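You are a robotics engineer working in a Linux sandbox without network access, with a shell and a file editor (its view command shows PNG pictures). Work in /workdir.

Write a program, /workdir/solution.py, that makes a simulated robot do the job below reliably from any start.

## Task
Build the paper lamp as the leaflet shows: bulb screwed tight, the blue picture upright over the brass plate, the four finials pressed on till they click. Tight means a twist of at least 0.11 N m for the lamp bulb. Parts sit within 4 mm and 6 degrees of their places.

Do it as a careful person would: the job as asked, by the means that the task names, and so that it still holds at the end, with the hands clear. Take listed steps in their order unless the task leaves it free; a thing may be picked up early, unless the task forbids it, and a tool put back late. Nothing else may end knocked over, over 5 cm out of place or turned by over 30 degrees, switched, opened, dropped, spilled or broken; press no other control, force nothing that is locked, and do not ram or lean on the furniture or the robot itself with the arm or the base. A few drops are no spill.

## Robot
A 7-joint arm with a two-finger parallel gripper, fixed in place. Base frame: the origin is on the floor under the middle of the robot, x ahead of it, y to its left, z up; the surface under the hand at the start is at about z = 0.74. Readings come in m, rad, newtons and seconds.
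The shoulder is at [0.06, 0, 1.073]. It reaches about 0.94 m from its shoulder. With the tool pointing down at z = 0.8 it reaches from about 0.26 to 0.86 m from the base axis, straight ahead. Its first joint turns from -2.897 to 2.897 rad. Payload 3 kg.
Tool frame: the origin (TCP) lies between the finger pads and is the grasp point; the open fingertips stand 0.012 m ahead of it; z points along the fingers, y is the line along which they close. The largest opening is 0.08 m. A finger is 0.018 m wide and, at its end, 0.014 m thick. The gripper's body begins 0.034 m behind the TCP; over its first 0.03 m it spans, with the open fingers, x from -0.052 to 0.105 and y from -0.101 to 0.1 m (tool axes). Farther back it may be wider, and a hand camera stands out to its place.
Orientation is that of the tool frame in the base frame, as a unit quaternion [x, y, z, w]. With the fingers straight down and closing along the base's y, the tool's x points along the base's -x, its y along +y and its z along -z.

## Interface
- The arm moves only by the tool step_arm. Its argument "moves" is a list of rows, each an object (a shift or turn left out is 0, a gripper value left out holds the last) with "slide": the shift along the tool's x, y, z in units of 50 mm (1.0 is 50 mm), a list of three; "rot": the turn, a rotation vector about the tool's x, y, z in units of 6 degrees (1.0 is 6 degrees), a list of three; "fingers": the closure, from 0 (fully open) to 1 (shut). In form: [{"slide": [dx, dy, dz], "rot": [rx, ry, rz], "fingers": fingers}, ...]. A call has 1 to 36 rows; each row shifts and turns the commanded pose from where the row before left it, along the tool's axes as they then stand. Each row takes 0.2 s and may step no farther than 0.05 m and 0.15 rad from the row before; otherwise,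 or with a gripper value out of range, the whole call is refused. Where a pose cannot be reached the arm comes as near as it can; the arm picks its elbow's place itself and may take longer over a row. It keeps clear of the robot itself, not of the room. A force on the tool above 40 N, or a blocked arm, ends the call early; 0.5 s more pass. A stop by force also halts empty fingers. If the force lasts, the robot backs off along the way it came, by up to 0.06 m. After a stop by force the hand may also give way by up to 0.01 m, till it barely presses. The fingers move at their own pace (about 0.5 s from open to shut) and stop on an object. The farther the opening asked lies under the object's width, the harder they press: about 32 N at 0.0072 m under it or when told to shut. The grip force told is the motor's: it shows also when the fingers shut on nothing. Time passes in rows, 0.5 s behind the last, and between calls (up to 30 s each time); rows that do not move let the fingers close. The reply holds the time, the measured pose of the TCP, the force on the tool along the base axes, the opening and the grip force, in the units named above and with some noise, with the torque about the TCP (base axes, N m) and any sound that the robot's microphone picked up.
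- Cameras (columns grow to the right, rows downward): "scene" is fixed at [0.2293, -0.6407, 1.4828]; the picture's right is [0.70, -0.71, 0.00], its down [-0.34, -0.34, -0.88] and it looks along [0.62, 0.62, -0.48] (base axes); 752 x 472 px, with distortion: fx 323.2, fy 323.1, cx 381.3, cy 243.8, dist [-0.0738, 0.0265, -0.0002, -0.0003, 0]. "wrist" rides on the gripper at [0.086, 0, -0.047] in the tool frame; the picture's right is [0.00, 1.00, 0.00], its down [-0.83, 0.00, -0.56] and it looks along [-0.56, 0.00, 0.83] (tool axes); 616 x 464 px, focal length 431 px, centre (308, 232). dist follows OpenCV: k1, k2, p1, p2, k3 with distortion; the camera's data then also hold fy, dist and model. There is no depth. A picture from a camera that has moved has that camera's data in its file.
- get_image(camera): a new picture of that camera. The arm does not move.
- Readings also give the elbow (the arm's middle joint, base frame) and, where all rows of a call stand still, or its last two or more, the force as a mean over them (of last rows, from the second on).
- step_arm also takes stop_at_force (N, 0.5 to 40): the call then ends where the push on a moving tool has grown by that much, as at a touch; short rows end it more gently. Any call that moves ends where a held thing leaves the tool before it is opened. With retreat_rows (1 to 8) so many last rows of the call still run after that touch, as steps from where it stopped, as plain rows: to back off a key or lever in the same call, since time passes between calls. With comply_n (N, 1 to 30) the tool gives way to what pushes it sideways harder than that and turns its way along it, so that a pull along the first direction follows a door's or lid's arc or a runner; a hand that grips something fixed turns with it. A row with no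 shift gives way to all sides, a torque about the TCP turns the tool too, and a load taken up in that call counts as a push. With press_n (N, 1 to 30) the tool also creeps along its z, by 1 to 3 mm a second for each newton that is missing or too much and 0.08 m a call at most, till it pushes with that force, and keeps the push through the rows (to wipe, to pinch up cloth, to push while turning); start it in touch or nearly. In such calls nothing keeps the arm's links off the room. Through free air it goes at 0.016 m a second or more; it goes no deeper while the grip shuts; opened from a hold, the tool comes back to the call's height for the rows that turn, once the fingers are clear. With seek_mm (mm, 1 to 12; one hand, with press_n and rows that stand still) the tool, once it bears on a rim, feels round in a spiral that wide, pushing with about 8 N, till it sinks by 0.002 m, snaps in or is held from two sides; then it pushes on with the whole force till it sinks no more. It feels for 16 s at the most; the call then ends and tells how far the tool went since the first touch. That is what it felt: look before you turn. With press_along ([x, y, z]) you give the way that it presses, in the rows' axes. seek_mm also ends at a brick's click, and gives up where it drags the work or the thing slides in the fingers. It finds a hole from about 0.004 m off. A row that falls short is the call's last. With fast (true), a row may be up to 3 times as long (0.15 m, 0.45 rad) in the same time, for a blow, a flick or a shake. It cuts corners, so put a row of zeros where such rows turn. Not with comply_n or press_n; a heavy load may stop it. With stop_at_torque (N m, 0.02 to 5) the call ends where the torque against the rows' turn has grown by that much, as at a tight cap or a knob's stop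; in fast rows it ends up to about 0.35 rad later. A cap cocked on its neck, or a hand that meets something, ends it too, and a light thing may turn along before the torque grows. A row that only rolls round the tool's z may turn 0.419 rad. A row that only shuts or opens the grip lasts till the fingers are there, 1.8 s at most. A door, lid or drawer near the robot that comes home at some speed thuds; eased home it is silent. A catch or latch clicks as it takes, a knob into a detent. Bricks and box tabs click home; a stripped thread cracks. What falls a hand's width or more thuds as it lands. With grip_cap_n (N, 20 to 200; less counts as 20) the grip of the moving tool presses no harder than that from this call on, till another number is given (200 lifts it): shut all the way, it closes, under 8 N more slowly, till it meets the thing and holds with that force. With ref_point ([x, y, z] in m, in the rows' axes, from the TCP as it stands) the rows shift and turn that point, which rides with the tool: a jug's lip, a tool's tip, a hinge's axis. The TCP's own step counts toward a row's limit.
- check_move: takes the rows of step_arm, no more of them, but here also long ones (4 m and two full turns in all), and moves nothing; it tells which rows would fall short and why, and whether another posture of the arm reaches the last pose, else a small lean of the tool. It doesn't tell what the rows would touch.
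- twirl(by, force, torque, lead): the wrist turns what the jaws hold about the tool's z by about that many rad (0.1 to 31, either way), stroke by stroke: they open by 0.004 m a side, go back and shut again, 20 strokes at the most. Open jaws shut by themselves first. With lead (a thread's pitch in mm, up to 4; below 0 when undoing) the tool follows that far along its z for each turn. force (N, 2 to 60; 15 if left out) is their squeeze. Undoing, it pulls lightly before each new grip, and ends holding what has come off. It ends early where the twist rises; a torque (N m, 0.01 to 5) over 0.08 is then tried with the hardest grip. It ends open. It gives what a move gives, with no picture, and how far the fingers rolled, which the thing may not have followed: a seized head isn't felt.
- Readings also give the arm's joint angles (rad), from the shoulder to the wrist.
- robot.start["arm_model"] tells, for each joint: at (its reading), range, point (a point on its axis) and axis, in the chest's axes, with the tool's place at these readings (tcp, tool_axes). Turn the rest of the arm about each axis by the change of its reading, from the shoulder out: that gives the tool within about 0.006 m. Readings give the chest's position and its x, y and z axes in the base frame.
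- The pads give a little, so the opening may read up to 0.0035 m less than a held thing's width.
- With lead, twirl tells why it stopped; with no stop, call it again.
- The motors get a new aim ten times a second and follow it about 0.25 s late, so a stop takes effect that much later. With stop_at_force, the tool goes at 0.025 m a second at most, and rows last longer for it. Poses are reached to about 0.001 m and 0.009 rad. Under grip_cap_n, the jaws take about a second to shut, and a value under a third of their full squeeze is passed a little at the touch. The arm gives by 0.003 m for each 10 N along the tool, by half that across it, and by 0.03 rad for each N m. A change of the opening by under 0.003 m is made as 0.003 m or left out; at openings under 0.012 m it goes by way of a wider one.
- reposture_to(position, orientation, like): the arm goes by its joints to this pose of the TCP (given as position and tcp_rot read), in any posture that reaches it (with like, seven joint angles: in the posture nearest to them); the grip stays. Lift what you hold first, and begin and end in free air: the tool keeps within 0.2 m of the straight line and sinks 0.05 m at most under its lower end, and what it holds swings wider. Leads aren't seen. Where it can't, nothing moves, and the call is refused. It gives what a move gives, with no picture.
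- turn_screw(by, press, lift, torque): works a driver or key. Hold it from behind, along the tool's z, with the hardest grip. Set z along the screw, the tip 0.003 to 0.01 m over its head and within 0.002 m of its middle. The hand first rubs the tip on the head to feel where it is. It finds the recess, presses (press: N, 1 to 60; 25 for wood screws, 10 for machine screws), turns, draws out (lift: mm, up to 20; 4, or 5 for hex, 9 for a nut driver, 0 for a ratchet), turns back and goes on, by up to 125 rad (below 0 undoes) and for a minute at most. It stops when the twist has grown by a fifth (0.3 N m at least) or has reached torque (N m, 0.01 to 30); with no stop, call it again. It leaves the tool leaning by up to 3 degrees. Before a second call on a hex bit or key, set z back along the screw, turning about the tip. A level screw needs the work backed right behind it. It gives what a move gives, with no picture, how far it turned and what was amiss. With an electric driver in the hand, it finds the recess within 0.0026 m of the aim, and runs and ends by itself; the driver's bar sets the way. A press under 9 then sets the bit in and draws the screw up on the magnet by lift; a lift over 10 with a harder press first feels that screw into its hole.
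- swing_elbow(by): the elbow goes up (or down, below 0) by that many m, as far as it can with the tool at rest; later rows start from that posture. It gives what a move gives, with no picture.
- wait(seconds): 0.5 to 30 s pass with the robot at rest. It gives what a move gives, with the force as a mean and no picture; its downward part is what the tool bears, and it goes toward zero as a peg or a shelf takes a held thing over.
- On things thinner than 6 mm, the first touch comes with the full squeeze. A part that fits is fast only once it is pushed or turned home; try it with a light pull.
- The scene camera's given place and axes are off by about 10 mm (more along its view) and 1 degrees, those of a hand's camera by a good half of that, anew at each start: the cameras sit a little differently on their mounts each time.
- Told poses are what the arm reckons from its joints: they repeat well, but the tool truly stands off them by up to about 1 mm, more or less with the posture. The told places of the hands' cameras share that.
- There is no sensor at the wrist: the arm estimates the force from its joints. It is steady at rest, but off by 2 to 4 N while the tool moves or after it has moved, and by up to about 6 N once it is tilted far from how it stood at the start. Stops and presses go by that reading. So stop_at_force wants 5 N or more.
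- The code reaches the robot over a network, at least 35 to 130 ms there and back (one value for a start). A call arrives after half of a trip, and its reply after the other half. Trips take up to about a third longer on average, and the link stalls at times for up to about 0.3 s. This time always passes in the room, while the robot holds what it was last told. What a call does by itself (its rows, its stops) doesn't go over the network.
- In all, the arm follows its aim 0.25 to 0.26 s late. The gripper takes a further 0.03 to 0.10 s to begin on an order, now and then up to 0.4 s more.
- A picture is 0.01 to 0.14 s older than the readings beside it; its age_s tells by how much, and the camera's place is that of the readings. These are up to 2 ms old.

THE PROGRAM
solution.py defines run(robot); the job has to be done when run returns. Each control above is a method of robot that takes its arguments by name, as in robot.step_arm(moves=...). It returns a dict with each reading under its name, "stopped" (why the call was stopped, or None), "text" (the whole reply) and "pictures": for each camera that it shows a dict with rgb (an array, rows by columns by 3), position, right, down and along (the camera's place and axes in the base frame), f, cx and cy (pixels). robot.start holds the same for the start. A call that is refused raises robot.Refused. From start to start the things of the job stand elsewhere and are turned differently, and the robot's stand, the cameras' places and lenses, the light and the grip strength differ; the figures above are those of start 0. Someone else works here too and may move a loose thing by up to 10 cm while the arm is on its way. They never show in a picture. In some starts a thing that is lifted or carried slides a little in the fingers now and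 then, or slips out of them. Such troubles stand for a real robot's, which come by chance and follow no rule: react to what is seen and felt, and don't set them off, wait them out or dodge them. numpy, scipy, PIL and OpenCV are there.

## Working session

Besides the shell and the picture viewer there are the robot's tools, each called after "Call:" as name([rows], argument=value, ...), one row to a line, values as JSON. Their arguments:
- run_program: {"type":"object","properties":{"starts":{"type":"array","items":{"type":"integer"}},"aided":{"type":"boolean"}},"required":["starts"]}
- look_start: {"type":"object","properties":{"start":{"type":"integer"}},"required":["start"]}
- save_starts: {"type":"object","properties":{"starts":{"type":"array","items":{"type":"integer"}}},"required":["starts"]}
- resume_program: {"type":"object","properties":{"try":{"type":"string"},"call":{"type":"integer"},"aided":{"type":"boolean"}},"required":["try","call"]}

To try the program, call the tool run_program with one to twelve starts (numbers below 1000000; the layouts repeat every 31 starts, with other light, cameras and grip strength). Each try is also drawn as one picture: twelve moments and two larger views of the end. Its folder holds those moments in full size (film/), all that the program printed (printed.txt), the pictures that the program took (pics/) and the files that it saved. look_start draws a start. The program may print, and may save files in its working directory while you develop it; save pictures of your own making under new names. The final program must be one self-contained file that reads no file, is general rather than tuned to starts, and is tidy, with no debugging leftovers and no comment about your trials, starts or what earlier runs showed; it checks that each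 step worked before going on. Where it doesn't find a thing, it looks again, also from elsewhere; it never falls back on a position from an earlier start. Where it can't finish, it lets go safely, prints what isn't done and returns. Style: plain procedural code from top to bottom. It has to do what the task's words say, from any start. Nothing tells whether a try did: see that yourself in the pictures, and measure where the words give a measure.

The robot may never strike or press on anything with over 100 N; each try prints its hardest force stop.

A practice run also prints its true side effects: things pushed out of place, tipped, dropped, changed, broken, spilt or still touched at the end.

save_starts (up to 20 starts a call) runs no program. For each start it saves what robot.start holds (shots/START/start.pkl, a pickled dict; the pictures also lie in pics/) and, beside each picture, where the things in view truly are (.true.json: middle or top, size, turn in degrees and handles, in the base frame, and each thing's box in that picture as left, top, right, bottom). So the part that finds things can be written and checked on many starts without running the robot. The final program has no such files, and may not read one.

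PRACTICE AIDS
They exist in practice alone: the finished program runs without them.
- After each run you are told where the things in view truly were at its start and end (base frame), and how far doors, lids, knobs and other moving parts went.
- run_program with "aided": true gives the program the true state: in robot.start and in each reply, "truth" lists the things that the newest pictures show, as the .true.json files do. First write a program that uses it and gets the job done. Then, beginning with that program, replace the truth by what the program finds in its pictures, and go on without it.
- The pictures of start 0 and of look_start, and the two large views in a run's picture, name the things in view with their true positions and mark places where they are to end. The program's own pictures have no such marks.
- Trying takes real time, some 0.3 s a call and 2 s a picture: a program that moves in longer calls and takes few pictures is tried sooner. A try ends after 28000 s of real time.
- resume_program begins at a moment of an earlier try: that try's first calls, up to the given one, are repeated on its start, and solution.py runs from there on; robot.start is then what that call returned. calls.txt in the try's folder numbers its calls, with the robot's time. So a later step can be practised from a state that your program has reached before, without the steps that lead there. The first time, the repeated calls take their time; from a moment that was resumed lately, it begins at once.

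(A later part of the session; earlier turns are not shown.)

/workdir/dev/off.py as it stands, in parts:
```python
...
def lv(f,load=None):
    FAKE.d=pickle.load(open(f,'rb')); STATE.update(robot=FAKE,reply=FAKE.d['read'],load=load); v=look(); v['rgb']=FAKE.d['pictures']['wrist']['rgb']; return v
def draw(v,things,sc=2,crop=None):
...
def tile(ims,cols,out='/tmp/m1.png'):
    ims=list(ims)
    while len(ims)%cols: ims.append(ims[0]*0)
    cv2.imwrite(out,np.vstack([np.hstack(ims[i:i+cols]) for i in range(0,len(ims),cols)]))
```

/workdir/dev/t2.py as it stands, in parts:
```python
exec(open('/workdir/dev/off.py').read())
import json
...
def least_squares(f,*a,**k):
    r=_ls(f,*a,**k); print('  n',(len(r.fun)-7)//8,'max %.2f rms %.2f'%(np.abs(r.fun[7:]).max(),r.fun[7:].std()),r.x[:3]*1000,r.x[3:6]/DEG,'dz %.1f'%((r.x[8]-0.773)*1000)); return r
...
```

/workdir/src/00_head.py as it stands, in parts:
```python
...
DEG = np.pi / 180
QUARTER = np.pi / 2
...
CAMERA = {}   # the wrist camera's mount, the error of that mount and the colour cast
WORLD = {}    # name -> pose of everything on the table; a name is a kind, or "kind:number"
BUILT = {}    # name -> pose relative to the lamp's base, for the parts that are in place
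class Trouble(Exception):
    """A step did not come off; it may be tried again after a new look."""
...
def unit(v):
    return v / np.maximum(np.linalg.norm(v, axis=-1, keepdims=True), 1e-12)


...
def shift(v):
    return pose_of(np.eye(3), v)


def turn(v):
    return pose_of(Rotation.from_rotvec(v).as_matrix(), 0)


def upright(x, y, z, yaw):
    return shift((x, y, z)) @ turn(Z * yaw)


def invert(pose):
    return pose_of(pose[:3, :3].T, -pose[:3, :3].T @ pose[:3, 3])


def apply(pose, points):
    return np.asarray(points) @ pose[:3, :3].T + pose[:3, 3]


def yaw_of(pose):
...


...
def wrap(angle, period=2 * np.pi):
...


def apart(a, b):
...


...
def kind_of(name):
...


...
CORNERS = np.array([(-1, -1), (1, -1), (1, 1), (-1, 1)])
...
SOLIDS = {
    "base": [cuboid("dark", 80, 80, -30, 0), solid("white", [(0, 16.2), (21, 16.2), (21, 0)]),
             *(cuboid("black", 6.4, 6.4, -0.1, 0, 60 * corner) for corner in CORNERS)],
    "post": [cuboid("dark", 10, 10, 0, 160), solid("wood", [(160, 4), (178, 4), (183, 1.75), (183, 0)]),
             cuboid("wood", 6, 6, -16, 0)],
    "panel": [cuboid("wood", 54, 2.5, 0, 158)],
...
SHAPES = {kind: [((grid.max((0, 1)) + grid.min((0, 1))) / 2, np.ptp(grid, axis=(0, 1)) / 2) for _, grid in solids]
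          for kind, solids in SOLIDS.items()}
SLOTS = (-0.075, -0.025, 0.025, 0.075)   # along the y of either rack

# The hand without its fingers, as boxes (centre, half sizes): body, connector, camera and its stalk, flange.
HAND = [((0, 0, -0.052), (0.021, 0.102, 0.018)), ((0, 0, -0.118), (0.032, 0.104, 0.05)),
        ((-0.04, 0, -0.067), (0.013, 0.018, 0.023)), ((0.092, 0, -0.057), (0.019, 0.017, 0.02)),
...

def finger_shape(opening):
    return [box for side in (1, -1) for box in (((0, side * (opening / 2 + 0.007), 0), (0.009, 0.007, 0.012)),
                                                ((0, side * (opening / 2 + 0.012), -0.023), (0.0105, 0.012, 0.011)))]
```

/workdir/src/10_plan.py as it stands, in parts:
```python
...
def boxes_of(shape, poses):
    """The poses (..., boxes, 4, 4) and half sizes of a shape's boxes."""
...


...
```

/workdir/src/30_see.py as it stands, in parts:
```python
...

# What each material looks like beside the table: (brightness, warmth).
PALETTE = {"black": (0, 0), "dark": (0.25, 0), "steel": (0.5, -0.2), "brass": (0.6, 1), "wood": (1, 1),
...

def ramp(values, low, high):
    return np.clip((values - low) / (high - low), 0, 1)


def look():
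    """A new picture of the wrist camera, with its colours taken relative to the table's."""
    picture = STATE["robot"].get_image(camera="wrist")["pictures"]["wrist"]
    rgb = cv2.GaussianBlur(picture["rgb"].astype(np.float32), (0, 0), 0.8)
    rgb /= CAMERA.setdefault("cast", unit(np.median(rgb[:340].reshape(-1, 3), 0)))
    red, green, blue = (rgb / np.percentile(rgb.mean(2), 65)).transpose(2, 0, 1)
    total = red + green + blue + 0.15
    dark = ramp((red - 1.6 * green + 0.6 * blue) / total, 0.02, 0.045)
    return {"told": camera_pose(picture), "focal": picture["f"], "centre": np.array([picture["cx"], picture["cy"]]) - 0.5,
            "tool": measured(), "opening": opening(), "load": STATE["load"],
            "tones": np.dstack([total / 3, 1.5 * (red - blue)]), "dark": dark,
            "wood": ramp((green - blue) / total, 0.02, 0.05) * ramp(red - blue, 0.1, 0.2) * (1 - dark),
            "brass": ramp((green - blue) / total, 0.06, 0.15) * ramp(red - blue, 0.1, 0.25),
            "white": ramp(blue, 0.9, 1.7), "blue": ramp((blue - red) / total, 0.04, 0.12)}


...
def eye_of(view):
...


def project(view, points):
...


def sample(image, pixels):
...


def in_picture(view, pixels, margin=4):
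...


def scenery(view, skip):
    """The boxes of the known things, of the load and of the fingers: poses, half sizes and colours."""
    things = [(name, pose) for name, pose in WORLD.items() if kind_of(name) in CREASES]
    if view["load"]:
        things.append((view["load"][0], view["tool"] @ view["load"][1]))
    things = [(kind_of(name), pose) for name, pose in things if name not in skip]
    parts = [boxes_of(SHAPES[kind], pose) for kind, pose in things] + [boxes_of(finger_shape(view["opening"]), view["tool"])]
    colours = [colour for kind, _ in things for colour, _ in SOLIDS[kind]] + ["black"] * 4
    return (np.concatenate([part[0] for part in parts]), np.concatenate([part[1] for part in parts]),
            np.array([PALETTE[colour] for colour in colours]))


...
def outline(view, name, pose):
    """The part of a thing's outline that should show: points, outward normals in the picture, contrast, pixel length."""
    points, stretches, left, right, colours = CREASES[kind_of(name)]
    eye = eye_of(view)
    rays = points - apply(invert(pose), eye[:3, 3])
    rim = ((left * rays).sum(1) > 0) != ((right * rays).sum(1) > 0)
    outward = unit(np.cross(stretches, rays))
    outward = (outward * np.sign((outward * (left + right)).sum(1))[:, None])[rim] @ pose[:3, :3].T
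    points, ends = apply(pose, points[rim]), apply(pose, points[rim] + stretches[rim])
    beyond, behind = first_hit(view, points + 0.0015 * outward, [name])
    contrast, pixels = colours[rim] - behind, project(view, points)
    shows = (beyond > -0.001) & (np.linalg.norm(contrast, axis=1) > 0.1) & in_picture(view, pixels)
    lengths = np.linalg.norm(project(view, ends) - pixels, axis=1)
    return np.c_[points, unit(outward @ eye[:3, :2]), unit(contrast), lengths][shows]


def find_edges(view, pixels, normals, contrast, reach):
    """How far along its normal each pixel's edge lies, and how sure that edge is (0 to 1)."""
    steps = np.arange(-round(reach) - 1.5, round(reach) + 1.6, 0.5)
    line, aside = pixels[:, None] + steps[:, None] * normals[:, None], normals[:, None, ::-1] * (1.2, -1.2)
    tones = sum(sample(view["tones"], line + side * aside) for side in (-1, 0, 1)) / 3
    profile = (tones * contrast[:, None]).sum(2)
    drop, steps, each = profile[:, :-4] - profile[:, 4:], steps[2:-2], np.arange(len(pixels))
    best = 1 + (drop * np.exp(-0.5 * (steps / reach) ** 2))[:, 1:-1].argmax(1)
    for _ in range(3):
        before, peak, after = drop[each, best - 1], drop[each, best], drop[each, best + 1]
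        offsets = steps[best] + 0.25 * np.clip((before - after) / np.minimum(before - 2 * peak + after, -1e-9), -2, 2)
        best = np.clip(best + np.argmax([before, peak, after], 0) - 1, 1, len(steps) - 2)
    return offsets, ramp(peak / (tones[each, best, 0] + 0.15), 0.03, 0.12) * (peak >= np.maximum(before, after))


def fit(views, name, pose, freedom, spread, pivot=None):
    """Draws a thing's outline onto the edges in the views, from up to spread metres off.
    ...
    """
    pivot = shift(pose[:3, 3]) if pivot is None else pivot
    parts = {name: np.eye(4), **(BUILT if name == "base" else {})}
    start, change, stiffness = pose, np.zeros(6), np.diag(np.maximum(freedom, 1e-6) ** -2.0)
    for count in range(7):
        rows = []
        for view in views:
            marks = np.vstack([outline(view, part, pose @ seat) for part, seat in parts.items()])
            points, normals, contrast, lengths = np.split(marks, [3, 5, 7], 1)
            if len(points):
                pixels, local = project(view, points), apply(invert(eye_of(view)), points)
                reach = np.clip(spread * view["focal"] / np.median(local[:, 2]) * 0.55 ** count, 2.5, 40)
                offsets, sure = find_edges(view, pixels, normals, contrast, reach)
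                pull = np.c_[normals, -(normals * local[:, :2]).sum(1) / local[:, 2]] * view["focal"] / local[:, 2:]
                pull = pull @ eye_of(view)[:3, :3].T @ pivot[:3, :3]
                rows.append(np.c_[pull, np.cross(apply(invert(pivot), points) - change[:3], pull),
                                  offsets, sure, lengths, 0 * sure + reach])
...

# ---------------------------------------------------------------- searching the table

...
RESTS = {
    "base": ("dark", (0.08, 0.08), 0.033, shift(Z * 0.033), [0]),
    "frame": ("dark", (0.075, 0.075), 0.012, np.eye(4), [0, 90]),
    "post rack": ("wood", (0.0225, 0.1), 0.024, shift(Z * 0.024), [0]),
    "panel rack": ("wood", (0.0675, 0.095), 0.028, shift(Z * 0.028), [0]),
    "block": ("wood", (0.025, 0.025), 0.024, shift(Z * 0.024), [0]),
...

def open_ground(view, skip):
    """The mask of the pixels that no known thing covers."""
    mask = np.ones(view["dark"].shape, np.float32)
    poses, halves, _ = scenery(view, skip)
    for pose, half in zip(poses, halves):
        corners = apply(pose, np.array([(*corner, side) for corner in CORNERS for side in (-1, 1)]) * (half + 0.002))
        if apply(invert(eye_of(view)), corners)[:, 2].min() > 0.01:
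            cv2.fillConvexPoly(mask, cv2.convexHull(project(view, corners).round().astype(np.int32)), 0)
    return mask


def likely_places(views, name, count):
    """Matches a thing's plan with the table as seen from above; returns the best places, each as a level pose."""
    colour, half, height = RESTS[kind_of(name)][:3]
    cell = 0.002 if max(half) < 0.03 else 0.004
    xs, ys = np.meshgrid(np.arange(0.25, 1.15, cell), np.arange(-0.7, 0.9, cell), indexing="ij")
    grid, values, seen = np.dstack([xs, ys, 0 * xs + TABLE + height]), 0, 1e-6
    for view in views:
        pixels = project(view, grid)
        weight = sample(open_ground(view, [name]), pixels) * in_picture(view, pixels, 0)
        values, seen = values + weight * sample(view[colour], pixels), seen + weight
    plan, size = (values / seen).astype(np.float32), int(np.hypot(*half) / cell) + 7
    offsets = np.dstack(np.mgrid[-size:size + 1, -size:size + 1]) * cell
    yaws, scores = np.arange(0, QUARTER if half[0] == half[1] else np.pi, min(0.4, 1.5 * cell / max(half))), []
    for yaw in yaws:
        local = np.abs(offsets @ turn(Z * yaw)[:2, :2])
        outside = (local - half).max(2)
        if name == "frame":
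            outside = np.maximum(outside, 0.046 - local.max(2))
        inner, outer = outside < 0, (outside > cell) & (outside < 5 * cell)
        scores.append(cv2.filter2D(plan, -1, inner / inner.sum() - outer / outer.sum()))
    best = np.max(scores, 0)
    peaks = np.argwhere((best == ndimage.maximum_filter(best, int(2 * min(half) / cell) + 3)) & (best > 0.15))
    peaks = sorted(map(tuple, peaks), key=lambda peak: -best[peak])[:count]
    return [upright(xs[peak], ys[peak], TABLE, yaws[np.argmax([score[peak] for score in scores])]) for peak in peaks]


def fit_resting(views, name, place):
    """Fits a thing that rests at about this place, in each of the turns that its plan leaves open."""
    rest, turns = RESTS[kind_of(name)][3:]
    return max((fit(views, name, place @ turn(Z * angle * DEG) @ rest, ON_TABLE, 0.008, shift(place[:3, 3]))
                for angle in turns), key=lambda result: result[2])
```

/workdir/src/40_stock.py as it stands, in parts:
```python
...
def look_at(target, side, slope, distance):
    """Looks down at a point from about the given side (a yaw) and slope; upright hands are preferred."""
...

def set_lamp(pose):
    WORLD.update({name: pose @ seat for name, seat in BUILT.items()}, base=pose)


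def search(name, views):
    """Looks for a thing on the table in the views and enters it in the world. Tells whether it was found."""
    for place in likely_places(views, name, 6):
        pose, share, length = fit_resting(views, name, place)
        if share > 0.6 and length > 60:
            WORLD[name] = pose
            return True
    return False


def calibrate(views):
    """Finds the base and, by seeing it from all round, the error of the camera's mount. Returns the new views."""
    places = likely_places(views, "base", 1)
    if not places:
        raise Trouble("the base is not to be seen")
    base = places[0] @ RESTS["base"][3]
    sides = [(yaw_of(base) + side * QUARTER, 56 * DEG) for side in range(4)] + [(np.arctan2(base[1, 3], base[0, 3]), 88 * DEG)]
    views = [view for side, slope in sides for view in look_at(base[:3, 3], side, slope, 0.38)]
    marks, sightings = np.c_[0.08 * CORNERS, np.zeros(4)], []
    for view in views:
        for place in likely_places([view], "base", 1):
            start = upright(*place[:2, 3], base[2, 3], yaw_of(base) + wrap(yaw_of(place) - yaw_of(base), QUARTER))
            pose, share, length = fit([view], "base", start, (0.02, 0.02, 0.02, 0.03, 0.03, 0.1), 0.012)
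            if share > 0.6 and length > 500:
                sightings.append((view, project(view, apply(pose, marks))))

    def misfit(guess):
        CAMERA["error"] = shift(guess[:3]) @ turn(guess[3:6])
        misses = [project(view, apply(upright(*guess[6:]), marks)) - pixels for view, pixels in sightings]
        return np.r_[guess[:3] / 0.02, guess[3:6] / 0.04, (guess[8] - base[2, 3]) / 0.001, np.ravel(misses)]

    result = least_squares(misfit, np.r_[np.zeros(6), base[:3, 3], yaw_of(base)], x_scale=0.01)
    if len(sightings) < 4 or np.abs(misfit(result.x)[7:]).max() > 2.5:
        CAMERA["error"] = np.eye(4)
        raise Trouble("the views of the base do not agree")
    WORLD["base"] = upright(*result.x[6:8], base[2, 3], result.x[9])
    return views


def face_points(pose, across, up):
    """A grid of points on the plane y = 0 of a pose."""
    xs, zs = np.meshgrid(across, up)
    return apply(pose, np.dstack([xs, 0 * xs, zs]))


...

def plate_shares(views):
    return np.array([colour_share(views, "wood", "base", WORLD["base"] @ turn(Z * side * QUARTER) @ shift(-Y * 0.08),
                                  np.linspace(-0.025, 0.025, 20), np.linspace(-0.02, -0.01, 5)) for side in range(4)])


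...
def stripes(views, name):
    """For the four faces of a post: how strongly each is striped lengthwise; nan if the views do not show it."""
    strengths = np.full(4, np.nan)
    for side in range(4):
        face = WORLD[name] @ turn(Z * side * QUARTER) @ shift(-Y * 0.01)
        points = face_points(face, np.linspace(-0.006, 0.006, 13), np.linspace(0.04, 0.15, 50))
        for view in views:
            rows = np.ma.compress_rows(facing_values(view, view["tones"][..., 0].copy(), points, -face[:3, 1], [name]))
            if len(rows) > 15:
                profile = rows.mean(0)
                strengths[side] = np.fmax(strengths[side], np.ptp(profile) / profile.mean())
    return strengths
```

View /tmp/m1.png

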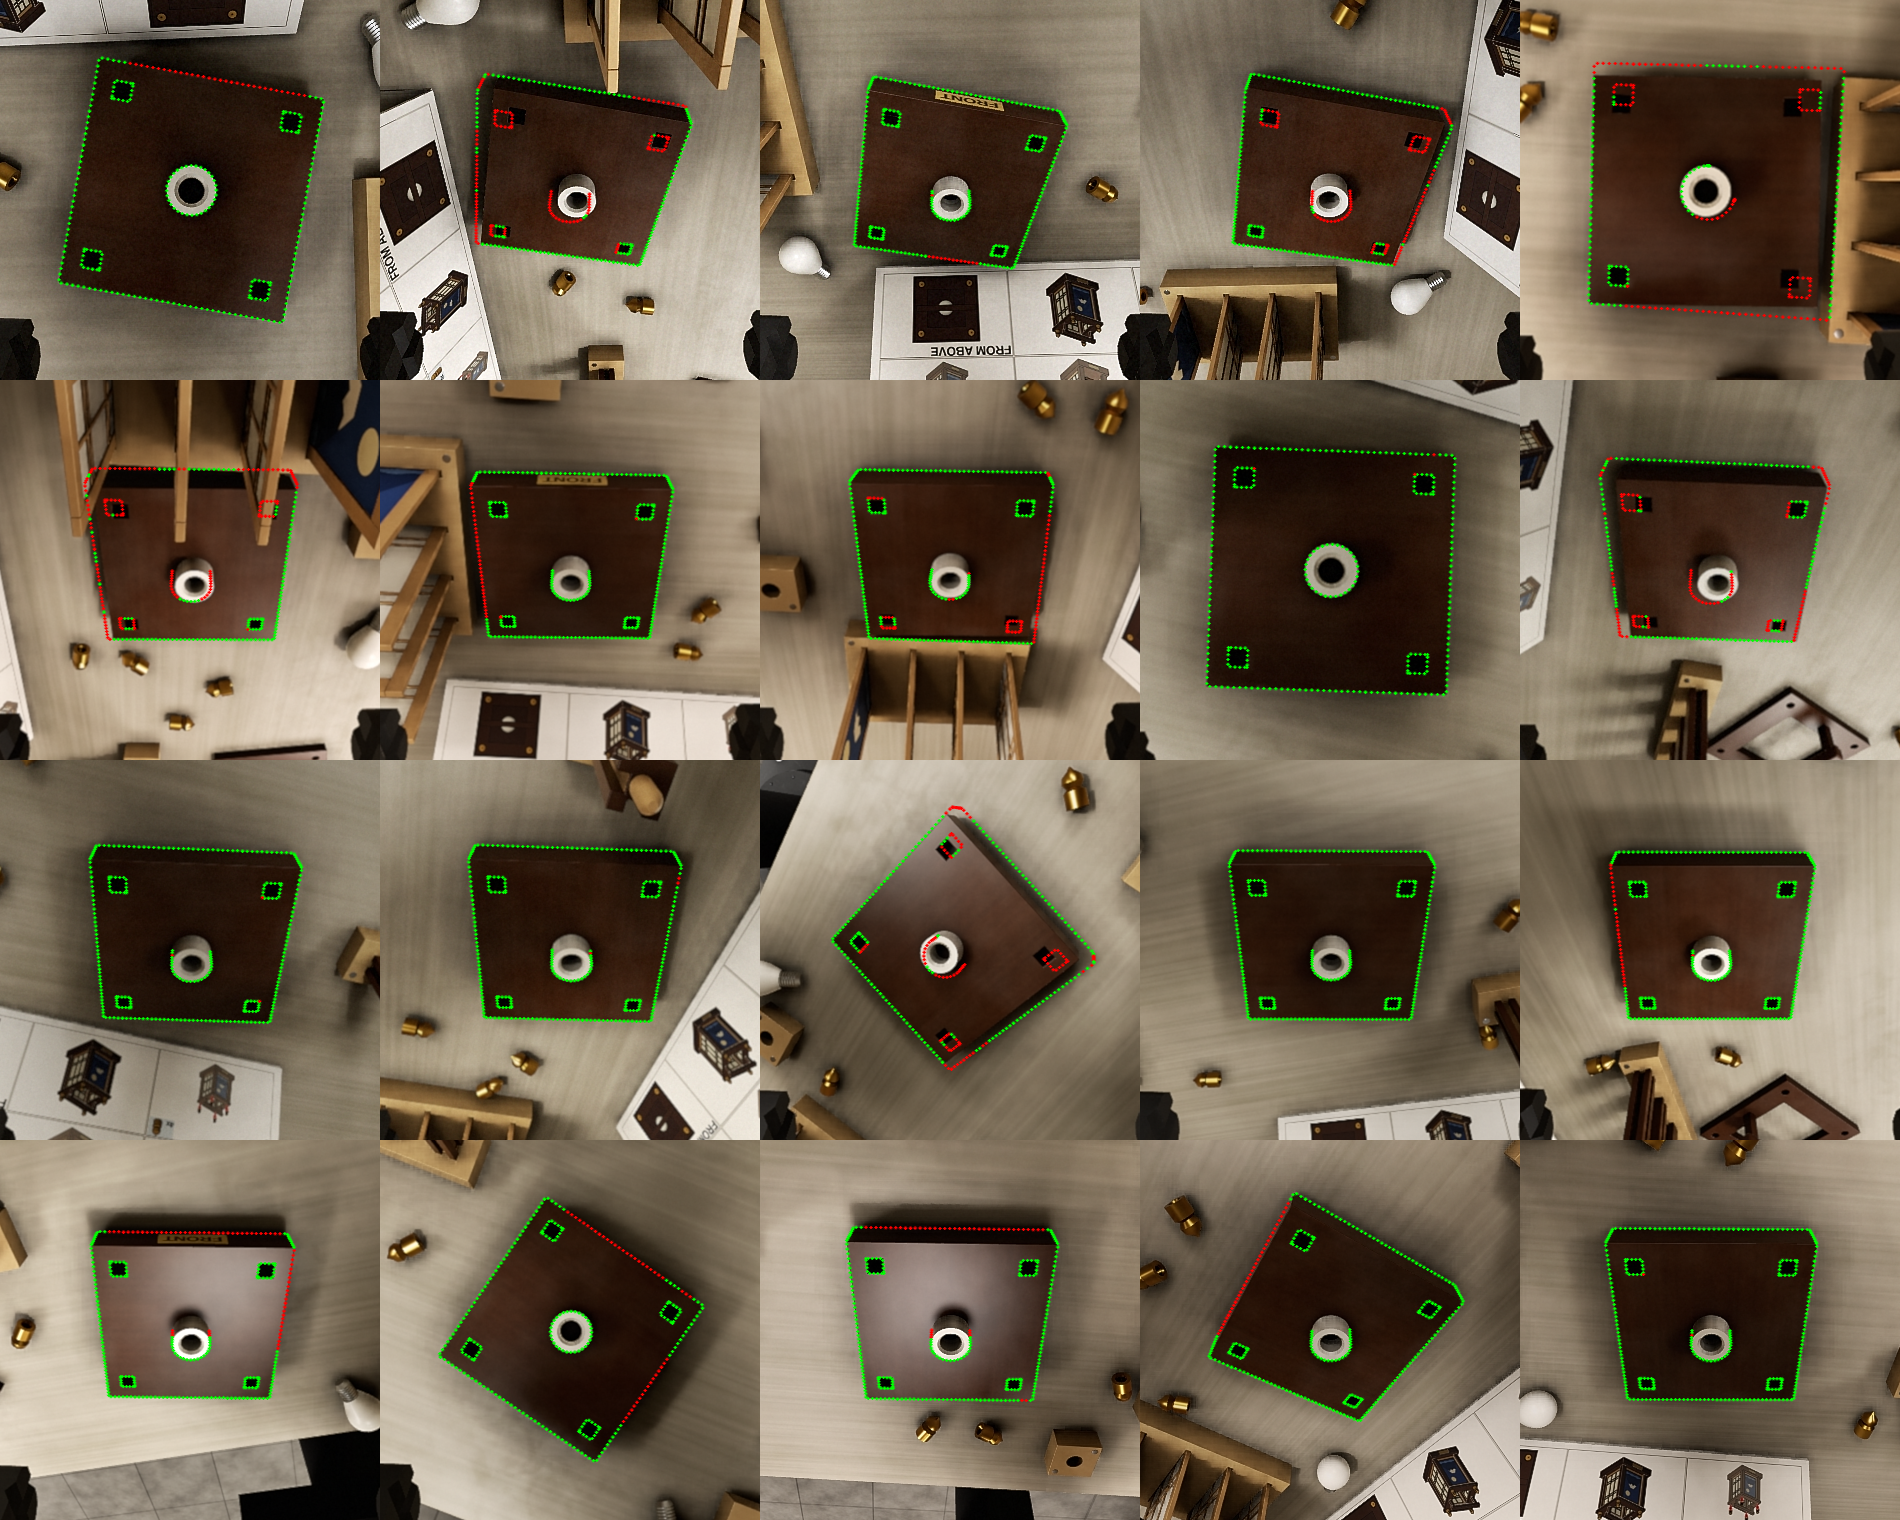

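```bash
cd /workdir && python3 - <<'EOF'
s=open('src/30_see.py').read()
old=s[s.index("# What each material"):s.index("def ramp")]
s=s.replace(old,'''# What each material looks like beside the table: (brightness, warmth, likeness to mahogany).
PALETTE = {"black": (0, 0, 1), "dark": (0.25, 0, 1), "steel": (0.5, -0.2, 0), "brass": (0.6, 1, 0), "wood": (1, 1, 0),
           "table": (1, 0, 0), "white": (1.6, -0.3, 0)}


''')
s=s.replace('''np.dstack([total / 3, 1.5 * (red - blue)]), "dark": dark,''','''np.dstack([total / 3, 1.5 * (red - blue), np.maximum(dark, ramp(total, 0.65, 0.45))]), "dark": dark,''')
s=s.replace("unit(contrast), lengths][shows]","contrast, lengths][shows]").replace("np.split(marks, [3, 5, 7], 1)","np.split(marks, [3, 5, 8], 1)")
s=s.replace('''    profile = (tones * contrast[:, None]).sum(2)
''','''    # The likeness to mahogany tells wood from shadow when far off; brightness places the edge more exactly.
    profile = (tones * unit(contrast * (1, 1, 3 if reach > 3 else 0.1))[:, None]).sum(2)
''')
open('src/30_see.py','w').write(s)
s=open('dev/off.py').read()
s=s.replace("[3,5,7]","[3,5,8]")
open('dev/off.py','w').write(s)
s=open('src/40_stock.py').read()
old=s[s.index("    marks, sightings ="):s.index("def face_points")]
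new='''    marks = np.c_[0.07 * CORNERS, np.zeros(4)]
    guess, sightings = np.r_[np.zeros(6), base[:3, 3], yaw_of(base)], []

    def misfit(values):
        CAMERA["error"] = shift(values[:3]) @ turn(values[3:6])
        misses = [project(view, apply(upright(*values[6:]), marks)) - pixels for view, pixels in sightings]
        return np.r_[values[:3] / 0.02, values[3:6] / 0.04, (values[8] - base[2, 3]) / 0.001, np.ravel(misses)]

    for spread in (0.008, 0.004, 0.002):
        sightings.clear()
        for view in views:
            start = upright(*guess[6:])
            for place in likely_places([view], "base", 1) if spread > 0.005 else []:
                start = upright(*place[:2, 3], guess[8], guess[9] + wrap(yaw_of(place) - guess[9], QUARTER))
            pose, share, length = fit([view], "base", start, np.array([1, 1, 1, 0.6, 0.6, 5]) * spread / 2, spread)
            if share > 0.5 and length > 400:
                sightings.append((view, project(view, apply(pose, marks))))
        guess = least_squares(misfit, guess, x_scale=0.01, loss="soft_l1", f_scale=0.5).x
        misses = misfit(guess)[7:]
    if len(sightings) < 4 or np.abs(misses).max() > 2:
        CAMERA["error"] = np.eye(4)
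        raise Trouble("the views of the base do not agree")
    WORLD["base"] = upright(*guess[6:8], base[2, 3], guess[9])
    return views


'''
s=s.replace(old,new)
open('src/40_stock.py','w').write(s)
EOF
python3 dev/t2.py
```

```text
runs/007_start52
  n 4 max 0.58 rms 0.25 [-0.39  4.36 -7.95] [-0.2   0.09  0.03] dz -0.5
  n 4 max 0.52 rms 0.23 [-0.46  3.65 -8.25] [-0.33  0.1   0.09] dz -0.3
  n 4 max 0.49 rms 0.22 [-0.45  3.19 -8.29] [-0.4   0.09  0.15] dz -0.2
  base err [0.04 1.6 ] side 2.01 [ nan 0.   0.95 0.  ]
   [('leaflet', True), ('frame', True), ('post rack', False), ('panel rack', False), ('block', True)]
runs/008_start33
  n 4 max 0.34 rms 0.14 [-5.24 -4.43  3.09] [-0.1  -0.18  0.13] dz 0.3
  n 4 max 0.32 rms 0.14 [-5.03 -4.5   3.12] [-0.11 -0.22  0.12] dz 0.3
  n 4 max 0.31 rms 0.14 [-5.05 -4.47  3.15] [-0.11 -0.21  0.08] dz 0.3
  base err [0.12 1.01] side 1.0 [ nan 0.85 0.   0.01]
   [('leaflet', False), ('frame', True), ('post rack', True), ('panel rack', False), ('block', True)]
   [0.04 1.24  nan  nan] [ nan 1.41 0.94 0.19] [0.11 0.86  nan  nan] [0.1   nan  nan 0.05]
runs/008_start34
  n 4 max 0.46 rms 0.17 [-2.64  3.63  3.55] [ 0.02  0.41 -0.38] dz 0.3
  n 4 max 0.31 rms 0.14 [-2.69  3.67  3.51] [ 0.03  0.42 -0.3 ] dz 0.3
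  n 4 max 0.26 rms 0.12 [-2.66  3.71  3.54] [ 0.03  0.41 -0.23] dz 0.3
  base err [ 0.2  -1.55] side 1.99 [ nan 0.   0.8  0.15]
   [('leaflet', True), ('frame', True), ('post rack', False), ('panel rack', True), ('block', True)]
   blue [ 0. nan nan nan]
runs/008_start37
  n 4 max 0.45 rms 0.19 [ 3.93  0.36 -1.33] [-0.19 -0.16  0.21] dz 0.0
  n 4 max 0.40 rms 0.19 [ 4.02 -0.11 -1.43] [-0.26 -0.17  0.19] dz 0.1
  n 4 max 0.39 rms 0.17 [ 4.1  -0.34 -1.42] [-0.3  -0.18  0.18] dz 0.1
  base err [-0.7  -0.32] side 3.01 [0.07  nan 0.   1.  ]
   [('leaflet', False), ('frame', False), ('post rack', False), ('panel rack', False), ('block', True)]
runs/008_start38
  n 4 max 0.61 rms 0.27 [ 2.58 -2.03 -7.54] [ 0.15  0.31 -0.42] dz 0.6
  n 4 max 0.45 rms 0.22 [ 1.88 -1.56 -7.76] [ 0.23  0.42 -0.54] dz 0.5
  n 4 max 0.44 rms 0.20 [ 1.7  -1.17 -7.74] [ 0.29  0.45 -0.55] dz 0.5
  base err [ 0.02 -0.48] side 2.98 [0.17  nan 0.   1.  ]
   [('leaflet', False), ('frame', True), ('post rack', False), ('panel rack', False), ('block', True)]
runs/008_start39
  n 4 max 0.62 rms 0.24 [-0.87  2.24  8.52] [-0.11 -0.16  0.18] dz 0.5
  n 4 max 0.52 rms 0.21 [-0.85  1.92  8.6 ] [-0.16 -0.15  0.16] dz 0.6
  n 4 max 0.41 rms 0.17 [-0.76  1.8   8.63] [-0.18 -0.16  0.17] dz 0.6
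  base err [-0.1 -0.3] side 0.01 [ nan 0.01 0.02 0.02]
   [('leaflet', False), ('frame', True), ('post rack', False), ('panel rack', True), ('block', True)]
   blue [ nan  nan 0.   0.77]
runs/008_start45
  n 4 max 0.42 rms 0.22 [-3.42 -1.35  7.09] [-0.05 -0.09  0.17] dz 0.3
  n 4 max 0.35 rms 0.18 [-3.57 -1.49  7.17] [-0.08 -0.06  0.11] dz 0.4
  n 4 max 0.36 rms 0.16 [-3.68 -1.5   7.25] [-0.08 -0.03  0.05] dz 0.4
  base err [-0.7  1. ] side 2.0 [ nan 0.   1.   0.01]
   [('leaflet', False), ('frame', True), ('post rack', True), ('panel rack', False), ('block', True)]
   [0.06 1.22  nan  nan] [ nan 1.3  1.02 0.13] [0.08 0.63  nan  nan] [0.1   nan  nan 0.07]
runs/008_start48
  n 4 max 0.79 rms 0.35 [-7.69  1.43  5.61] [ 0.11  0.77 -0.87] dz 0.8
  n 4 max 0.71 rms 0.30 [-8.15  1.91  5.66] [ 0.19  0.84 -0.79] dz 0.7
  n 4 max 0.69 rms 0.27 [-8.28  2.28  5.7 ] [ 0.25  0.86 -0.68] dz 0.6
  base err [-0.93  1.11] side 0.99 [ 0. nan  0.  0.]
   [('leaflet', False), ('frame', False), ('post rack', False), ('panel rack', False), ('block', True)]
runs/008_start49
  n 4 max 1.02 rms 0.36 [-0.03 -4.43 10.8 ] [-0.51 -0.55  0.74] dz -0.4
  n 4 max 0.60 rms 0.25 [ 0.4  -5.85 10.81] [-0.75 -0.61  0.81] dz -0.0
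  n 4 max 0.47 rms 0.20 [ 0.63 -6.5  10.71] [-0.86 -0.65  0.83] dz 0.1
  base err [ 0.23 -1.24] side 1.01 [ nan 1.   0.04 0.01]
   [('leaflet', True), ('frame', True), ('post rack', False), ('panel rack', False), ('block', False)]
runs/008_start58
  n 3 max 0.44 rms 0.21 [ 0.48  2.15 -1.9 ] [-0.51 -0.17  0.05] dz -0.0
  n 3 max 0.16 rms 0.09 [-0.12  1.67 -2.  ] [-0.57 -0.07 -0.11] dz -0.0
  n 3 max 0.12 rms 0.06 [-0.36  1.5  -2.01] [-0.6  -0.02 -0.17] dz -0.0
the views of the base do not agree
runs/008_start62
  n 4 max 0.26 rms 0.10 [ 1.15  3.68 -6.25] [-0.1   0.35 -0.38] dz 0.0
  n 4 max 0.21 rms 0.09 [ 1.04  3.35 -6.43] [-0.16  0.37 -0.34] dz 0.1
  n 4 max 0.18 rms 0.08 [ 1.06  3.17 -6.44] [-0.19  0.36 -0.29] dz 0.1
  base err [-0.22 -0.26] side 1.0 [ 0. nan  0.  0.]
   [('leaflet', False), ('frame', True), ('post rack', True), ('panel rack', False), ('block', True)]
   [0.05 1.07  nan  nan] [ nan 1.26 0.91 0.32] [0.09 0.67  nan  nan] [0.06  nan  nan 0.06]
runs/014_start101
  n 5 max 0.39 rms 0.14 [-6.42  2.73 -2.63] [-0.1   0.12 -0.13] dz 0.7
  n 5 max 0.36 rms 0.14 [-6.55  2.43 -2.78] [-0.15  0.14 -0.11] dz 0.7
  n 5 max 0.30 rms 0.12 [-6.54  2.27 -2.78] [-0.17  0.13 -0.07] dz 0.7
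  base err [-0.47  0.84] side 0.0 [0.96 0.   0.   0.  ]
   [('leaflet', False), ('frame', True), ('post rack', True), ('panel rack', True), ('block', True)]
   [0.06 1.28 1.44  nan] [ nan 0.87 1.03 0.09] [0.21 0.71  nan 0.04] [0.09  nan  nan 0.06]
   blue [0.03 0.    nan  nan]
runs/014_start108
  n 5 max 2.22 rms 0.54 [ 0.23 -0.8   8.29] [ 0.05 -0.01 -0.13] dz 0.6
  n 5 max 2.21 rms 0.54 [ 0.29 -0.54  8.32] [ 0.09 -0.01 -0.28] dz 0.7
  n 5 max 2.11 rms 0.52 [ 0.39 -0.33  8.29] [ 0.12 -0.03 -0.4 ] dz 0.7
the views of the base do not agree
```

```bash
cd /workdir && python3 - <<'EOF'
s=open('src/00_head.py').read()
s=s.replace('''SLOTS = (-0.075, -0.025, 0.025, 0.075)   # along the y of either rack
''','''SLOTS = (-0.075, -0.025, 0.025, 0.075)
CARRIES = {"base": BUILT, "post rack": {f"post:{index}": shift((0, y, 0)) for index, y in enumerate(SLOTS)},
           "panel rack": {f"panel:{index}": shift((0, y, -0.022)) for index, y in enumerate(SLOTS)}}
''')
s=s.replace('''def finger_shape(opening):''','''def with_parts(name, pose):
    """The poses of a thing and of the parts that it carries, by name."""
    return {name: pose, **{part: pose @ seat for part, seat in CARRIES.get(name, {}).items()}}


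def finger_shape(opening):''')
open('src/00_head.py','w').write(s)

s=open('src/30_see.py').read()
old=s[s.index("def scenery("):s.index("# ---------------------------------------------------------------- searching the table")]
new='''def scenery(view, things):
    """The boxes of the known things, the load and the fingers, with some things put elsewhere or (None) left out.

    Returns their poses, half sizes and colours, and for each the name of its thing and its number there.
    """
    load = {view["load"][0]: view["tool"] @ view["load"][1]} if view["load"] else {}
    things = {name: pose for name, pose in {**WORLD, **load, **things}.items() if pose is not None and kind_of(name) in CREASES}
    parts = [boxes_of(SHAPES[kind_of(name)], pose) for name, pose in things.items()]
    parts.append(boxes_of(finger_shape(view["opening"]), view["tool"]))
    owners = [(name, index) for name in things for index in range(len(SOLIDS[kind_of(name)]))]
    colours = [PALETTE[SOLIDS[kind_of(name)][index][0]] for name, index in owners] + [PALETTE["black"]] * 4
    return np.concatenate([part[0] for part in parts]), np.concatenate([part[1] for part in parts]), np.array(colours), owners


def first_hit(view, boxes, points, own=None):
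    """Follows the rays to points: how far beyond each it meets a box other than its own, and that box's colour."""
    poses, halves, colours, _ = boxes
    eye = eye_of(view)[:3, 3]
    starts = np.einsum("bji,bj->bi", poses[:, :3, :3], eye - poses[:, :3, 3])
    ways = (unit(points - eye) @ poses[:, :3, :3]).transpose(1, 0, 2) + 1e-12
    enter = ((-np.sign(ways) * halves - starts) / ways).max(2)
    leave = ((np.sign(ways) * halves - starts) / ways).min(2)
    depth = np.where((enter < leave) & (leave > 0), enter, np.inf)
    if own is not None:
        depth[np.arange(len(points)), own] = np.inf
    beyond = depth.min(1) - np.linalg.norm(points - eye, axis=1)
    return beyond, np.where(np.isinf(beyond)[:, None], PALETTE["table"], colours[depth.argmin(1)])


def face_values(view, image, name, face, across, up):
    """An image's values on a grid over a thing's face (which looks along -y), masked where the view misses it."""
    xs, zs = np.meshgrid(across, up)
    points = apply(face, np.dstack([xs, 0 * xs, zs]))
    pixels = project(view, points)
    seen = first_hit(view, scenery(view, {name: None}), points.reshape(-1, 3))[0].reshape(xs.shape) > 0
    seen &= in_picture(view, pixels) & (unit(points - eye_of(view)[:3, 3]) @ face[:3, 1] > 0.2)
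    return np.ma.array(sample(image, pixels), mask=~seen)


# ---------------------------------------------------------------- fitting a thing's outline

def creases(solids):
    """Points along the convex edges: place, stretch of edge, the normals of the two faces, and the solid's number."""
    rows = []
    for index, (_, grid) in enumerate(solids):
        faces = unit(np.cross(grid[:-1, 1:] - grid[1:, :-1], grid[1:, 1:] - grid[:-1, :-1]))
        for edges in ((grid[1:-1, :-1], grid[1:-1, 1:], faces[1:], faces[:-1]),
                      (grid[:-1, :-1], grid[1:, :-1], np.roll(faces, 1, 1), faces)):
            for start, end, left, right in zip(*(array.reshape(-1, 3) for array in edges)):
                if np.cross(left, right) @ (end - start) > 1e-7:
                    count = int(np.linalg.norm(end - start) / 0.004) + 1
                    stretch = (end - start) / count
                    rows += [(*(start + stretch * (k + 0.5)), *stretch, *left, *right, index) for k in range(count)]
    return np.split(np.array(rows), [3, 6, 9, 12], 1)


CREASES = {kind: creases(solids) for kind, solids in SOLIDS.items() if solids[0][0] != "table"}


def outline(view, things):
    """The outline of some things where it should show: points, outward normals in the picture, contrasts, pixel lengths."""
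    boxes, eye, rows = scenery(view, things), eye_of(view), []
    for name, pose in things.items():
        points, stretches, left, right, solids = CREASES[kind_of(name)]
        rays = points - apply(invert(pose), eye[:3, 3])
        rim = ((left * rays).sum(1) > 0) != ((right * rays).sum(1) > 0)
        outward = unit(np.cross(stretches[rim], rays[rim]))
        outward *= np.sign((outward * (left + right)[rim]).sum(1))[:, None]
        rows.append(np.c_[apply(pose, points[rim]), stretches[rim] @ pose[:3, :3].T, outward @ pose[:3, :3].T,
                          solids[rim] + boxes[3].index((name, 0))])
    rows = np.vstack(rows)
    points, stretches, outward, own = np.split(rows[in_picture(view, project(view, rows[:, :3]))], [3, 6, 9], 1)
    own = own[:, 0].astype(int)
    beyond, behind = first_hit(view, boxes, points + 0.0015 * outward, own)
    contrasts = boxes[2][own] - behind
    shows = (beyond > -0.0015) & (np.linalg.norm(contrasts, axis=1) > 0.1)
    lengths = np.linalg.norm(project(view, points + stretches) - project(view, points), axis=1)
    return points[shows], unit(outward[shows] @ eye[:3, :2]), contrasts[shows], lengths[shows]


def find_edges(view, pixels, normals, contrasts, reach):
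    """How far along its normal each pixel's edge lies, and how sure that edge is (0 to 1)."""
    steps = np.arange(-round(reach) - 1.5, round(reach) + 1.6, 0.5)
    line, aside = pixels[:, None] + steps[:, None] * normals[:, None], normals[:, None, ::-1] * (1.2, -1.2)
    tones = sum(sample(view["tones"], line + side * aside) for side in (-1, 0, 1)) / 3
    # The likeness to mahogany tells wood from shadow when far off; brightness places the edge more exactly.
    profile = (tones * unit(contrasts * (1, 1, 3 if reach > 3 else 0.1))[:, None]).sum(2)
    drop, steps, each = profile[:, :-4] - profile[:, 4:], steps[2:-2], np.arange(len(pixels))
    best = 1 + (drop * np.exp(-0.5 * (steps / reach) ** 2))[:, 1:-1].argmax(1)
    for _ in range(3):
        before, peak, after = drop[each, best - 1], drop[each, best], drop[each, best + 1]
        offsets = steps[best] + 0.25 * np.clip((before - after) / np.minimum(before - 2 * peak + after, -1e-9), -2, 2)
        best = np.clip(best + np.argmax([before, peak, after], 0) - 1, 1, len(steps) - 2)
    return offsets, ramp(peak / (tones[each, best, 0] + 0.15), 0.03, 0.12) * (peak >= np.maximum(before, after))


def edge_rows(view, things, spread, pivot):
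    """A row for each outline point: its pixel rates for shifts and turns of the things (6) and of the camera (6),
    then the offset to its edge, the sureness, the length and the reach."""
    points, normals, contrasts, lengths = outline(view, things)
    if not len(points):
        return np.zeros((0, 16))
    eye = eye_of(view)
    local = apply(invert(eye), points)
    reach = np.clip(spread * view["focal"] / np.median(local[:, 2]), 2.5, 40)
    offsets, sure = find_edges(view, project(view, points), normals, contrasts, reach)
    seen = np.c_[normals, -(normals * local[:, :2]).sum(1) / local[:, 2]] * view["focal"] / local[:, 2:]
    pull = seen @ eye[:3, :3].T @ pivot[:3, :3]
    return np.c_[pull, np.cross(apply(invert(pivot), points), pull), -seen, -np.cross(local, seen),
                 offsets, sure, lengths, np.full(len(points), reach)]


def fit(views, name, pose, freedom, spread, pivot=None, mount_freedom=(0,) * 6):
    """Draws a thing's outline onto the edges in the views, from up to spread metres off.

    freedom gives the likely shifts and turns in the pivot's axes (the thing's own, if left out), and
    mount_freedom those of the camera on its mount. Returns the pose, the share of the outline that
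    was found, and the found length in pixels.
    """
    pivot = pose if pivot is None else pivot
    start, error, change = pose, CAMERA["error"], np.zeros(12)
    stiffness = np.diag(np.maximum(np.r_[freedom, mount_freedom], 1e-7) ** -2.0)
    for count in range(int(np.log2(spread / 0.001) * 1.5) + 2):
        things = with_parts(name, pose)
        rows = np.vstack([edge_rows(view, things, spread * 0.63 ** count, pivot @ shift(change[:3])) for view in views])
        rates, (offsets, sure, lengths, reach), step = rows[:, :12], rows[:, 12:].T, np.zeros(12)
        for scale in np.geomspace(1, 0.25, 5):
            weights = sure * np.minimum(lengths, 6) / 6 / (1 + ((offsets - rates @ step) / (scale * reach)) ** 2) ** 2
            step = np.linalg.solve(rates.T @ (rates * weights[:, None]) + stiffness,
                                   rates.T @ (weights * offsets) - stiffness @ change)
        change += step
        pose = pivot @ shift(change[:3]) @ turn(change[3:6]) @ invert(pivot) @ start
        CAMERA["error"] = error @ shift(change[6:9]) @ turn(change[9:])
    found = lengths @ (sure * ramp(np.abs(offsets - rates @ step), 2, 1))
    return pose, found / max(lengths.sum(), 1), found


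'''
s=s.replace(old,new)
s=s.replace("def open_ground(view, skip):","def open_ground(view, name):").replace("poses, halves, _ = scenery(view, skip)","poses, halves, _, _ = scenery(view, dict.fromkeys(with_parts(name, np.eye(4))))").replace("open_ground(view, [name])","open_ground(view, name)").replace('"""The mask of the pixels that no known thing covers."""','"""The mask of the pixels that no known thing but the named one covers."""')
s=s.replace('''ON_TABLE, 0.008, shift(place[:3, 3]))''','''ON_TABLE, spread, shift(place[:3, 3]))''').replace('''    rest, turns = RESTS[kind_of(name)][3:]
''','''    _, half, _, rest, turns = RESTS[kind_of(name)]
    spread = 0.005 + 0.08 * max(half)
''')
open('src/30_see.py','w').write(s)

s=open('src/40_stock.py').read()
old=s[s.index("def set_lamp"):s.index("def plate_shares")]
new='''def search(name, views):
    """Looks for a thing on the table in the views and enters it in the world. Tells whether it was found."""
    for place in likely_places(views, name, 6):
        pose, share, length = fit_resting(views, name, place)
        if share > 0.55 and length > 60:
            WORLD.update(with_parts(name, pose))
            return True
    return False


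def calibrate(views):
    """Finds the base and, by seeing it from all round, the error of the camera's mount. Returns the new views."""
    places = likely_places(views, "base", 1)
    if not places:
        raise Trouble("the base is not to be seen")
    base = places[0] @ RESTS["base"][3]
    sides = [(yaw_of(base) + side * QUARTER, 56 * DEG) for side in range(4)] + [(np.arctan2(base[1, 3], base[0, 3]), 88 * DEG)]
    views = [view for side, slope in sides for view in look_at(base[:3, 3], side, slope, 0.38)]
    for spread in (0.025, 0.006):
        base = fit(views, "base", base, (0.02, 0.02, 0.0001, 0, 0, 0.1), spread, None, (0.006,) * 3 + (0.012,) * 3)[0]
    if len(views) < 4 or min(fit([view], "base", base, (0.001,) * 3 + (0,) * 3, 0.001)[1] for view in views) < 0.45:
        CAMERA["error"] = np.eye(4)
        raise Trouble("the views of the base do not agree")
    WORLD["base"] = base
    return views


def colour_share(views, colour, name, face, across, up):
    """How much of a patch on a face has a colour; nan if the views do not show it."""
    values = np.ma.concatenate([face_values(view, view[colour], name, face, across, up) for view in views])
    return values.mean() if values.count() > 0.4 * len(across) * len(up) else np.nan


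'''
s=s.replace(old,new)
old=s[s.index("        points = face_points(face"):s.index("            if len(rows) > 15")]
s=s.replace(old,'''        for view in views:
            rows = np.ma.compress_rows(face_values(view, view["tones"], name, face, np.linspace(-0.006, 0.006, 13), np.linspace(0.04, 0.15, 50)))
''').replace('face_values(view, view["tones"], name','face_values(view, view["tones"][..., 0].copy(), name')
open('src/40_stock.py','w').write(s)
s=open('dev/off.py').read()
s=s.replace("P,N,C,L=np.split(outline(v,n,p),[3,5,8],1)","P,N,C,L=outline(v,with_parts(n,p))")
open('dev/off.py','w').write(s)
EOF
cat > dev/t2.py <<'EOF'
exec(open('/workdir/dev/off.py').read())
import json
np.set_printoptions(precision=2)
def tr(d):
    s=int(d.split('start')[1])%31; T={}
    for c in('scene','wrist'):
        for t in json.load(open(f'shots/{s}/pics/000_{c}.true.json'))['things']: T[tuple(t['centre'])]=t
    return list(T.values())
ims=[]
for d in sorted(glob.glob('runs/00[78]_*')+glob.glob('runs/014_*')):
    CAMERA.clear(); WORLD.clear(); CAMERA['error']=np.eye(4); T=tr(d)
    lv(d+'/s1.pkl'); V=[lv(f) for f in sorted(glob.glob(d+'/s?.pkl'))]; B=[lv(f) for f in sorted(glob.glob(d+'/b?.pkl'))]
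    if len(B)<4: B.append(V[1])
    P=[lv(f) for f in sorted(glob.glob(d+'/p?.pkl'))]
    m=[invert(v['tool'])@v['told'] for v in V+B]
    q=list(B); look_at=lambda *a:[q.pop()] if q else []
    print(d,'mount spread mm',np.ptp([a[:3,3] for a in m],axis=0)*1000)
    try: calibrate(V)
    except Trouble as t: print(t); continue
    pickle.dump(CAMERA['error'],open(d+'/err.pk','wb')); E=CAMERA['error']
    t=[t for t in T if 'base' in t['name']][0]
    R=[fit([view], "base", WORLD['base'], (0.001,) * 3 + (0,) * 3, 0.001) for view in B]
    print('  base err',(WORLD['base'][:3,3]-t['centre'])[:2]*1000,'eye',E[:3,3]*1000,Rotation.from_matrix(E[:3,:3]).as_rotvec()/DEG,np.array([r[1] for r in R]),np.array([apart(r[0],WORLD['base'])*1000 for r in R]))
    o=''
    for n in ('leaflet','frame','post rack','panel rack','block'):
        t0=time.time(); R=[fit_resting(V,n,p) for p in likely_places(V,n,3)]; o+='  %s %s %.1fs'%(n,np.array([r[1] for r in R]),time.time()-t0); WORLD.update(with_parts(n,max(R,key=lambda r:r[1])[0]))
    print(o); ims.append(draw(V[1],[(n,WORLD[n]) for n in ('leaflet','frame','post rack','panel rack','block')],1))
tile(ims[:12],4)
EOF
python3 dev/t2.py
```

```text
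runs/007_start52 mount spread mm [1.6  2.6  0.93]
  base err [-0.01  1.61] eye [-0.56  3.56 -8.49] [-0.35  0.11  0.45] [0.9  0.88 0.96 0.91] [0.13 0.19 0.34 0.41]
  leaflet [0.24 0.24 0.38] 1.3s  frame [0.7  0.27 0.24] 0.6s  post rack [0.7  0.33 0.25] 0.9s  panel rack [0.8] 0.6s  block [0.85 0.09 0.1 ] 0.6s
runs/008_start33 mount spread mm [1.87 1.96 1.03]
  base err [0.23 0.97] eye [-5.2  -5.19  3.43] [-0.22 -0.19 -0.68] [0.92 0.92 1.   0.99] [0.28 0.49 0.42 0.16]
  leaflet [0.22 0.34 0.42] 1.4s  frame [0.77 0.3  0.22] 0.6s  post rack [0.45 0.68 0.19] 0.9s  panel rack [0.12] 0.6s  block [0.85 0.29 0.25] 0.6s
runs/008_start34 mount spread mm [1.37 1.76 0.45]
  base err [ 0.16 -1.61] eye [-2.22  4.33  3.85] [0.15 0.32 0.6 ] [0.87 0.8  0.95 0.82] [0.24 0.78 0.15 0.11]
  leaflet [0.4  0.67 0.06] 1.2s  frame [0.98 0.34 0.19] 0.6s  post rack [0.23 0.9  0.27] 0.9s  panel rack [0.38] 0.6s  block [0.94 0.17 0.07] 0.6s
runs/008_start37 mount spread mm [1.15 1.   0.38]
  base err [-0.63 -0.31] eye [ 4.58 -1.04 -1.18] [-0.4  -0.27  0.4 ] [0.99 0.97 0.99 0.91] [0.27 0.08 0.48 0.8 ]
  leaflet [0.22 0.15 0.53] 1.3s  frame [0.51 0.19 0.31] 0.6s  post rack [0.3  0.5  0.18] 0.9s  panel rack [0.41] 0.6s  block [0.63 0.26 0.19] 0.6s
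runs/008_start38 mount spread mm [1.74 1.74 1.03]
  base err [-0.03 -0.61] eye [ 2.29  0.01 -7.39] [0.48 0.36 0.67] [0.98 0.74 0.92 0.82] [0.4  0.62 0.9  0.35]
  leaflet [0.45 0.42 0.41] 1.4s  frame [0.84 0.19 0.25] 0.6s  post rack [0.2  0.82 0.16] 0.9s  panel rack [0.57] 0.6s  block [0.76 0.04 0.  ] 0.6s
runs/008_start39 mount spread mm [1.34 1.83 0.45]
  base err [-0.07 -0.34] eye [-0.42  2.71  9.12] [-0.01 -0.2  -0.11] [0.83 0.84 0.87 0.92] [0.62 1.05 0.81 0.07]
  leaflet [0.43 0.28 0.28] 1.4s  frame [0.93 0.32 0.31] 0.6s  post rack [0.29 0.82 0.24] 0.9s  panel rack [0.67] 0.6s  block [0.79 0.05 0.13] 0.6s
runs/008_start45 mount spread mm [1.72 1.84 1.22]
  base err [-0.75  0.96] eye [-3.65 -0.33  7.62] [ 0.12 -0.02 -0.19] [0.95 0.84 0.92 0.85] [0.5  0.86 0.75 0.29]
  leaflet [0.14 0.37 0.43] 1.3s  frame [0.87 0.21 0.27] 0.6s  post rack [0.91 0.27 0.15] 0.9s  panel rack [0.63] 0.6s  block [0.91 0.12 0.05] 0.6s
runs/008_start48 mount spread mm [1.13 1.63 0.62]
  base err [-0.87  1.02] eye [-8.15  2.53  6.4 ] [ 0.32  0.83 -0.56] [0.99 0.77 1.   0.97] [0.26 0.45 0.96 0.38]
  leaflet [0.37 0.48 0.35] 1.4s  frame [0.72 0.2  0.15] 0.6s  post rack [0.21 0.6  0.23] 0.9s  panel rack [0.37] 0.6s  block [0.73 0.26 0.07] 0.7s
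runs/008_start49 mount spread mm [2.35 0.87 1.22]
  base err [ 0.29 -1.25] eye [ 1.12 -6.21 10.67] [-0.82 -0.72  0.6 ] [0.86 0.84 0.97 0.93] [0.72 0.52 0.85 0.33]
  leaflet [0.4  0.03 0.23] 1.1s  frame [0.8  0.25 0.22] 0.6s  post rack [0.24 0.6  0.15] 0.9s  panel rack [0.66] 0.6s  block [0.53 0.02 0.03] 0.6s
runs/008_start58 mount spread mm [1.37 1.3  0.64]
the views of the base do not agree
runs/008_start62 mount spread mm [2.15 1.69 0.65]
  base err [-0.19 -0.25] eye [ 1.08  3.15 -6.32] [-0.18  0.36 -0.03] [0.98 0.93 1.   0.92] [0.26 0.45 0.16 0.28]
  leaflet [0.38 0.16 0.92] 1.4s  frame [0.92 0.26 0.24] 0.5s  post rack [0.36 0.88 0.11] 0.8s  panel rack [0.71] 0.6s  block [0.17 0.17 0.17] 0.7s
runs/014_start101 mount spread mm [1.15 0.98 0.65]
  base err [-0.43  0.88] eye [-6.65  1.72 -2.34] [-0.22  0.16 -0.3 ] [0.8  1.   0.98 0.71 0.86] [0.51 0.31 0.17 0.33 0.64]
  leaflet [0.37 0.27 0.32] 1.4s  frame [0.88 0.28 0.27] 0.7s  post rack [0.23 0.75 0.26] 1.1s  panel rack [0.61] 0.7s  block [0.81 0.07 0.04] 0.8s
runs/014_start108 mount spread mm [1.34 1.55 0.71]
  base err [-0.34  0.72] eye [-0.37 -0.03  8.77] [0.19 0.09 0.13] [0.81 0.85 1.   0.97 1.  ] [1.85 0.18 0.54 0.11 0.34]
  leaflet [0.25 0.26 0.08] 1.6s  frame [0.59 0.34 0.2 ] 0.8s  post rack [0.64 0.2  0.27] 1.2s  panel rack [0.54] 0.8s  block [0.93 0.14 0.12] 0.8s
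```

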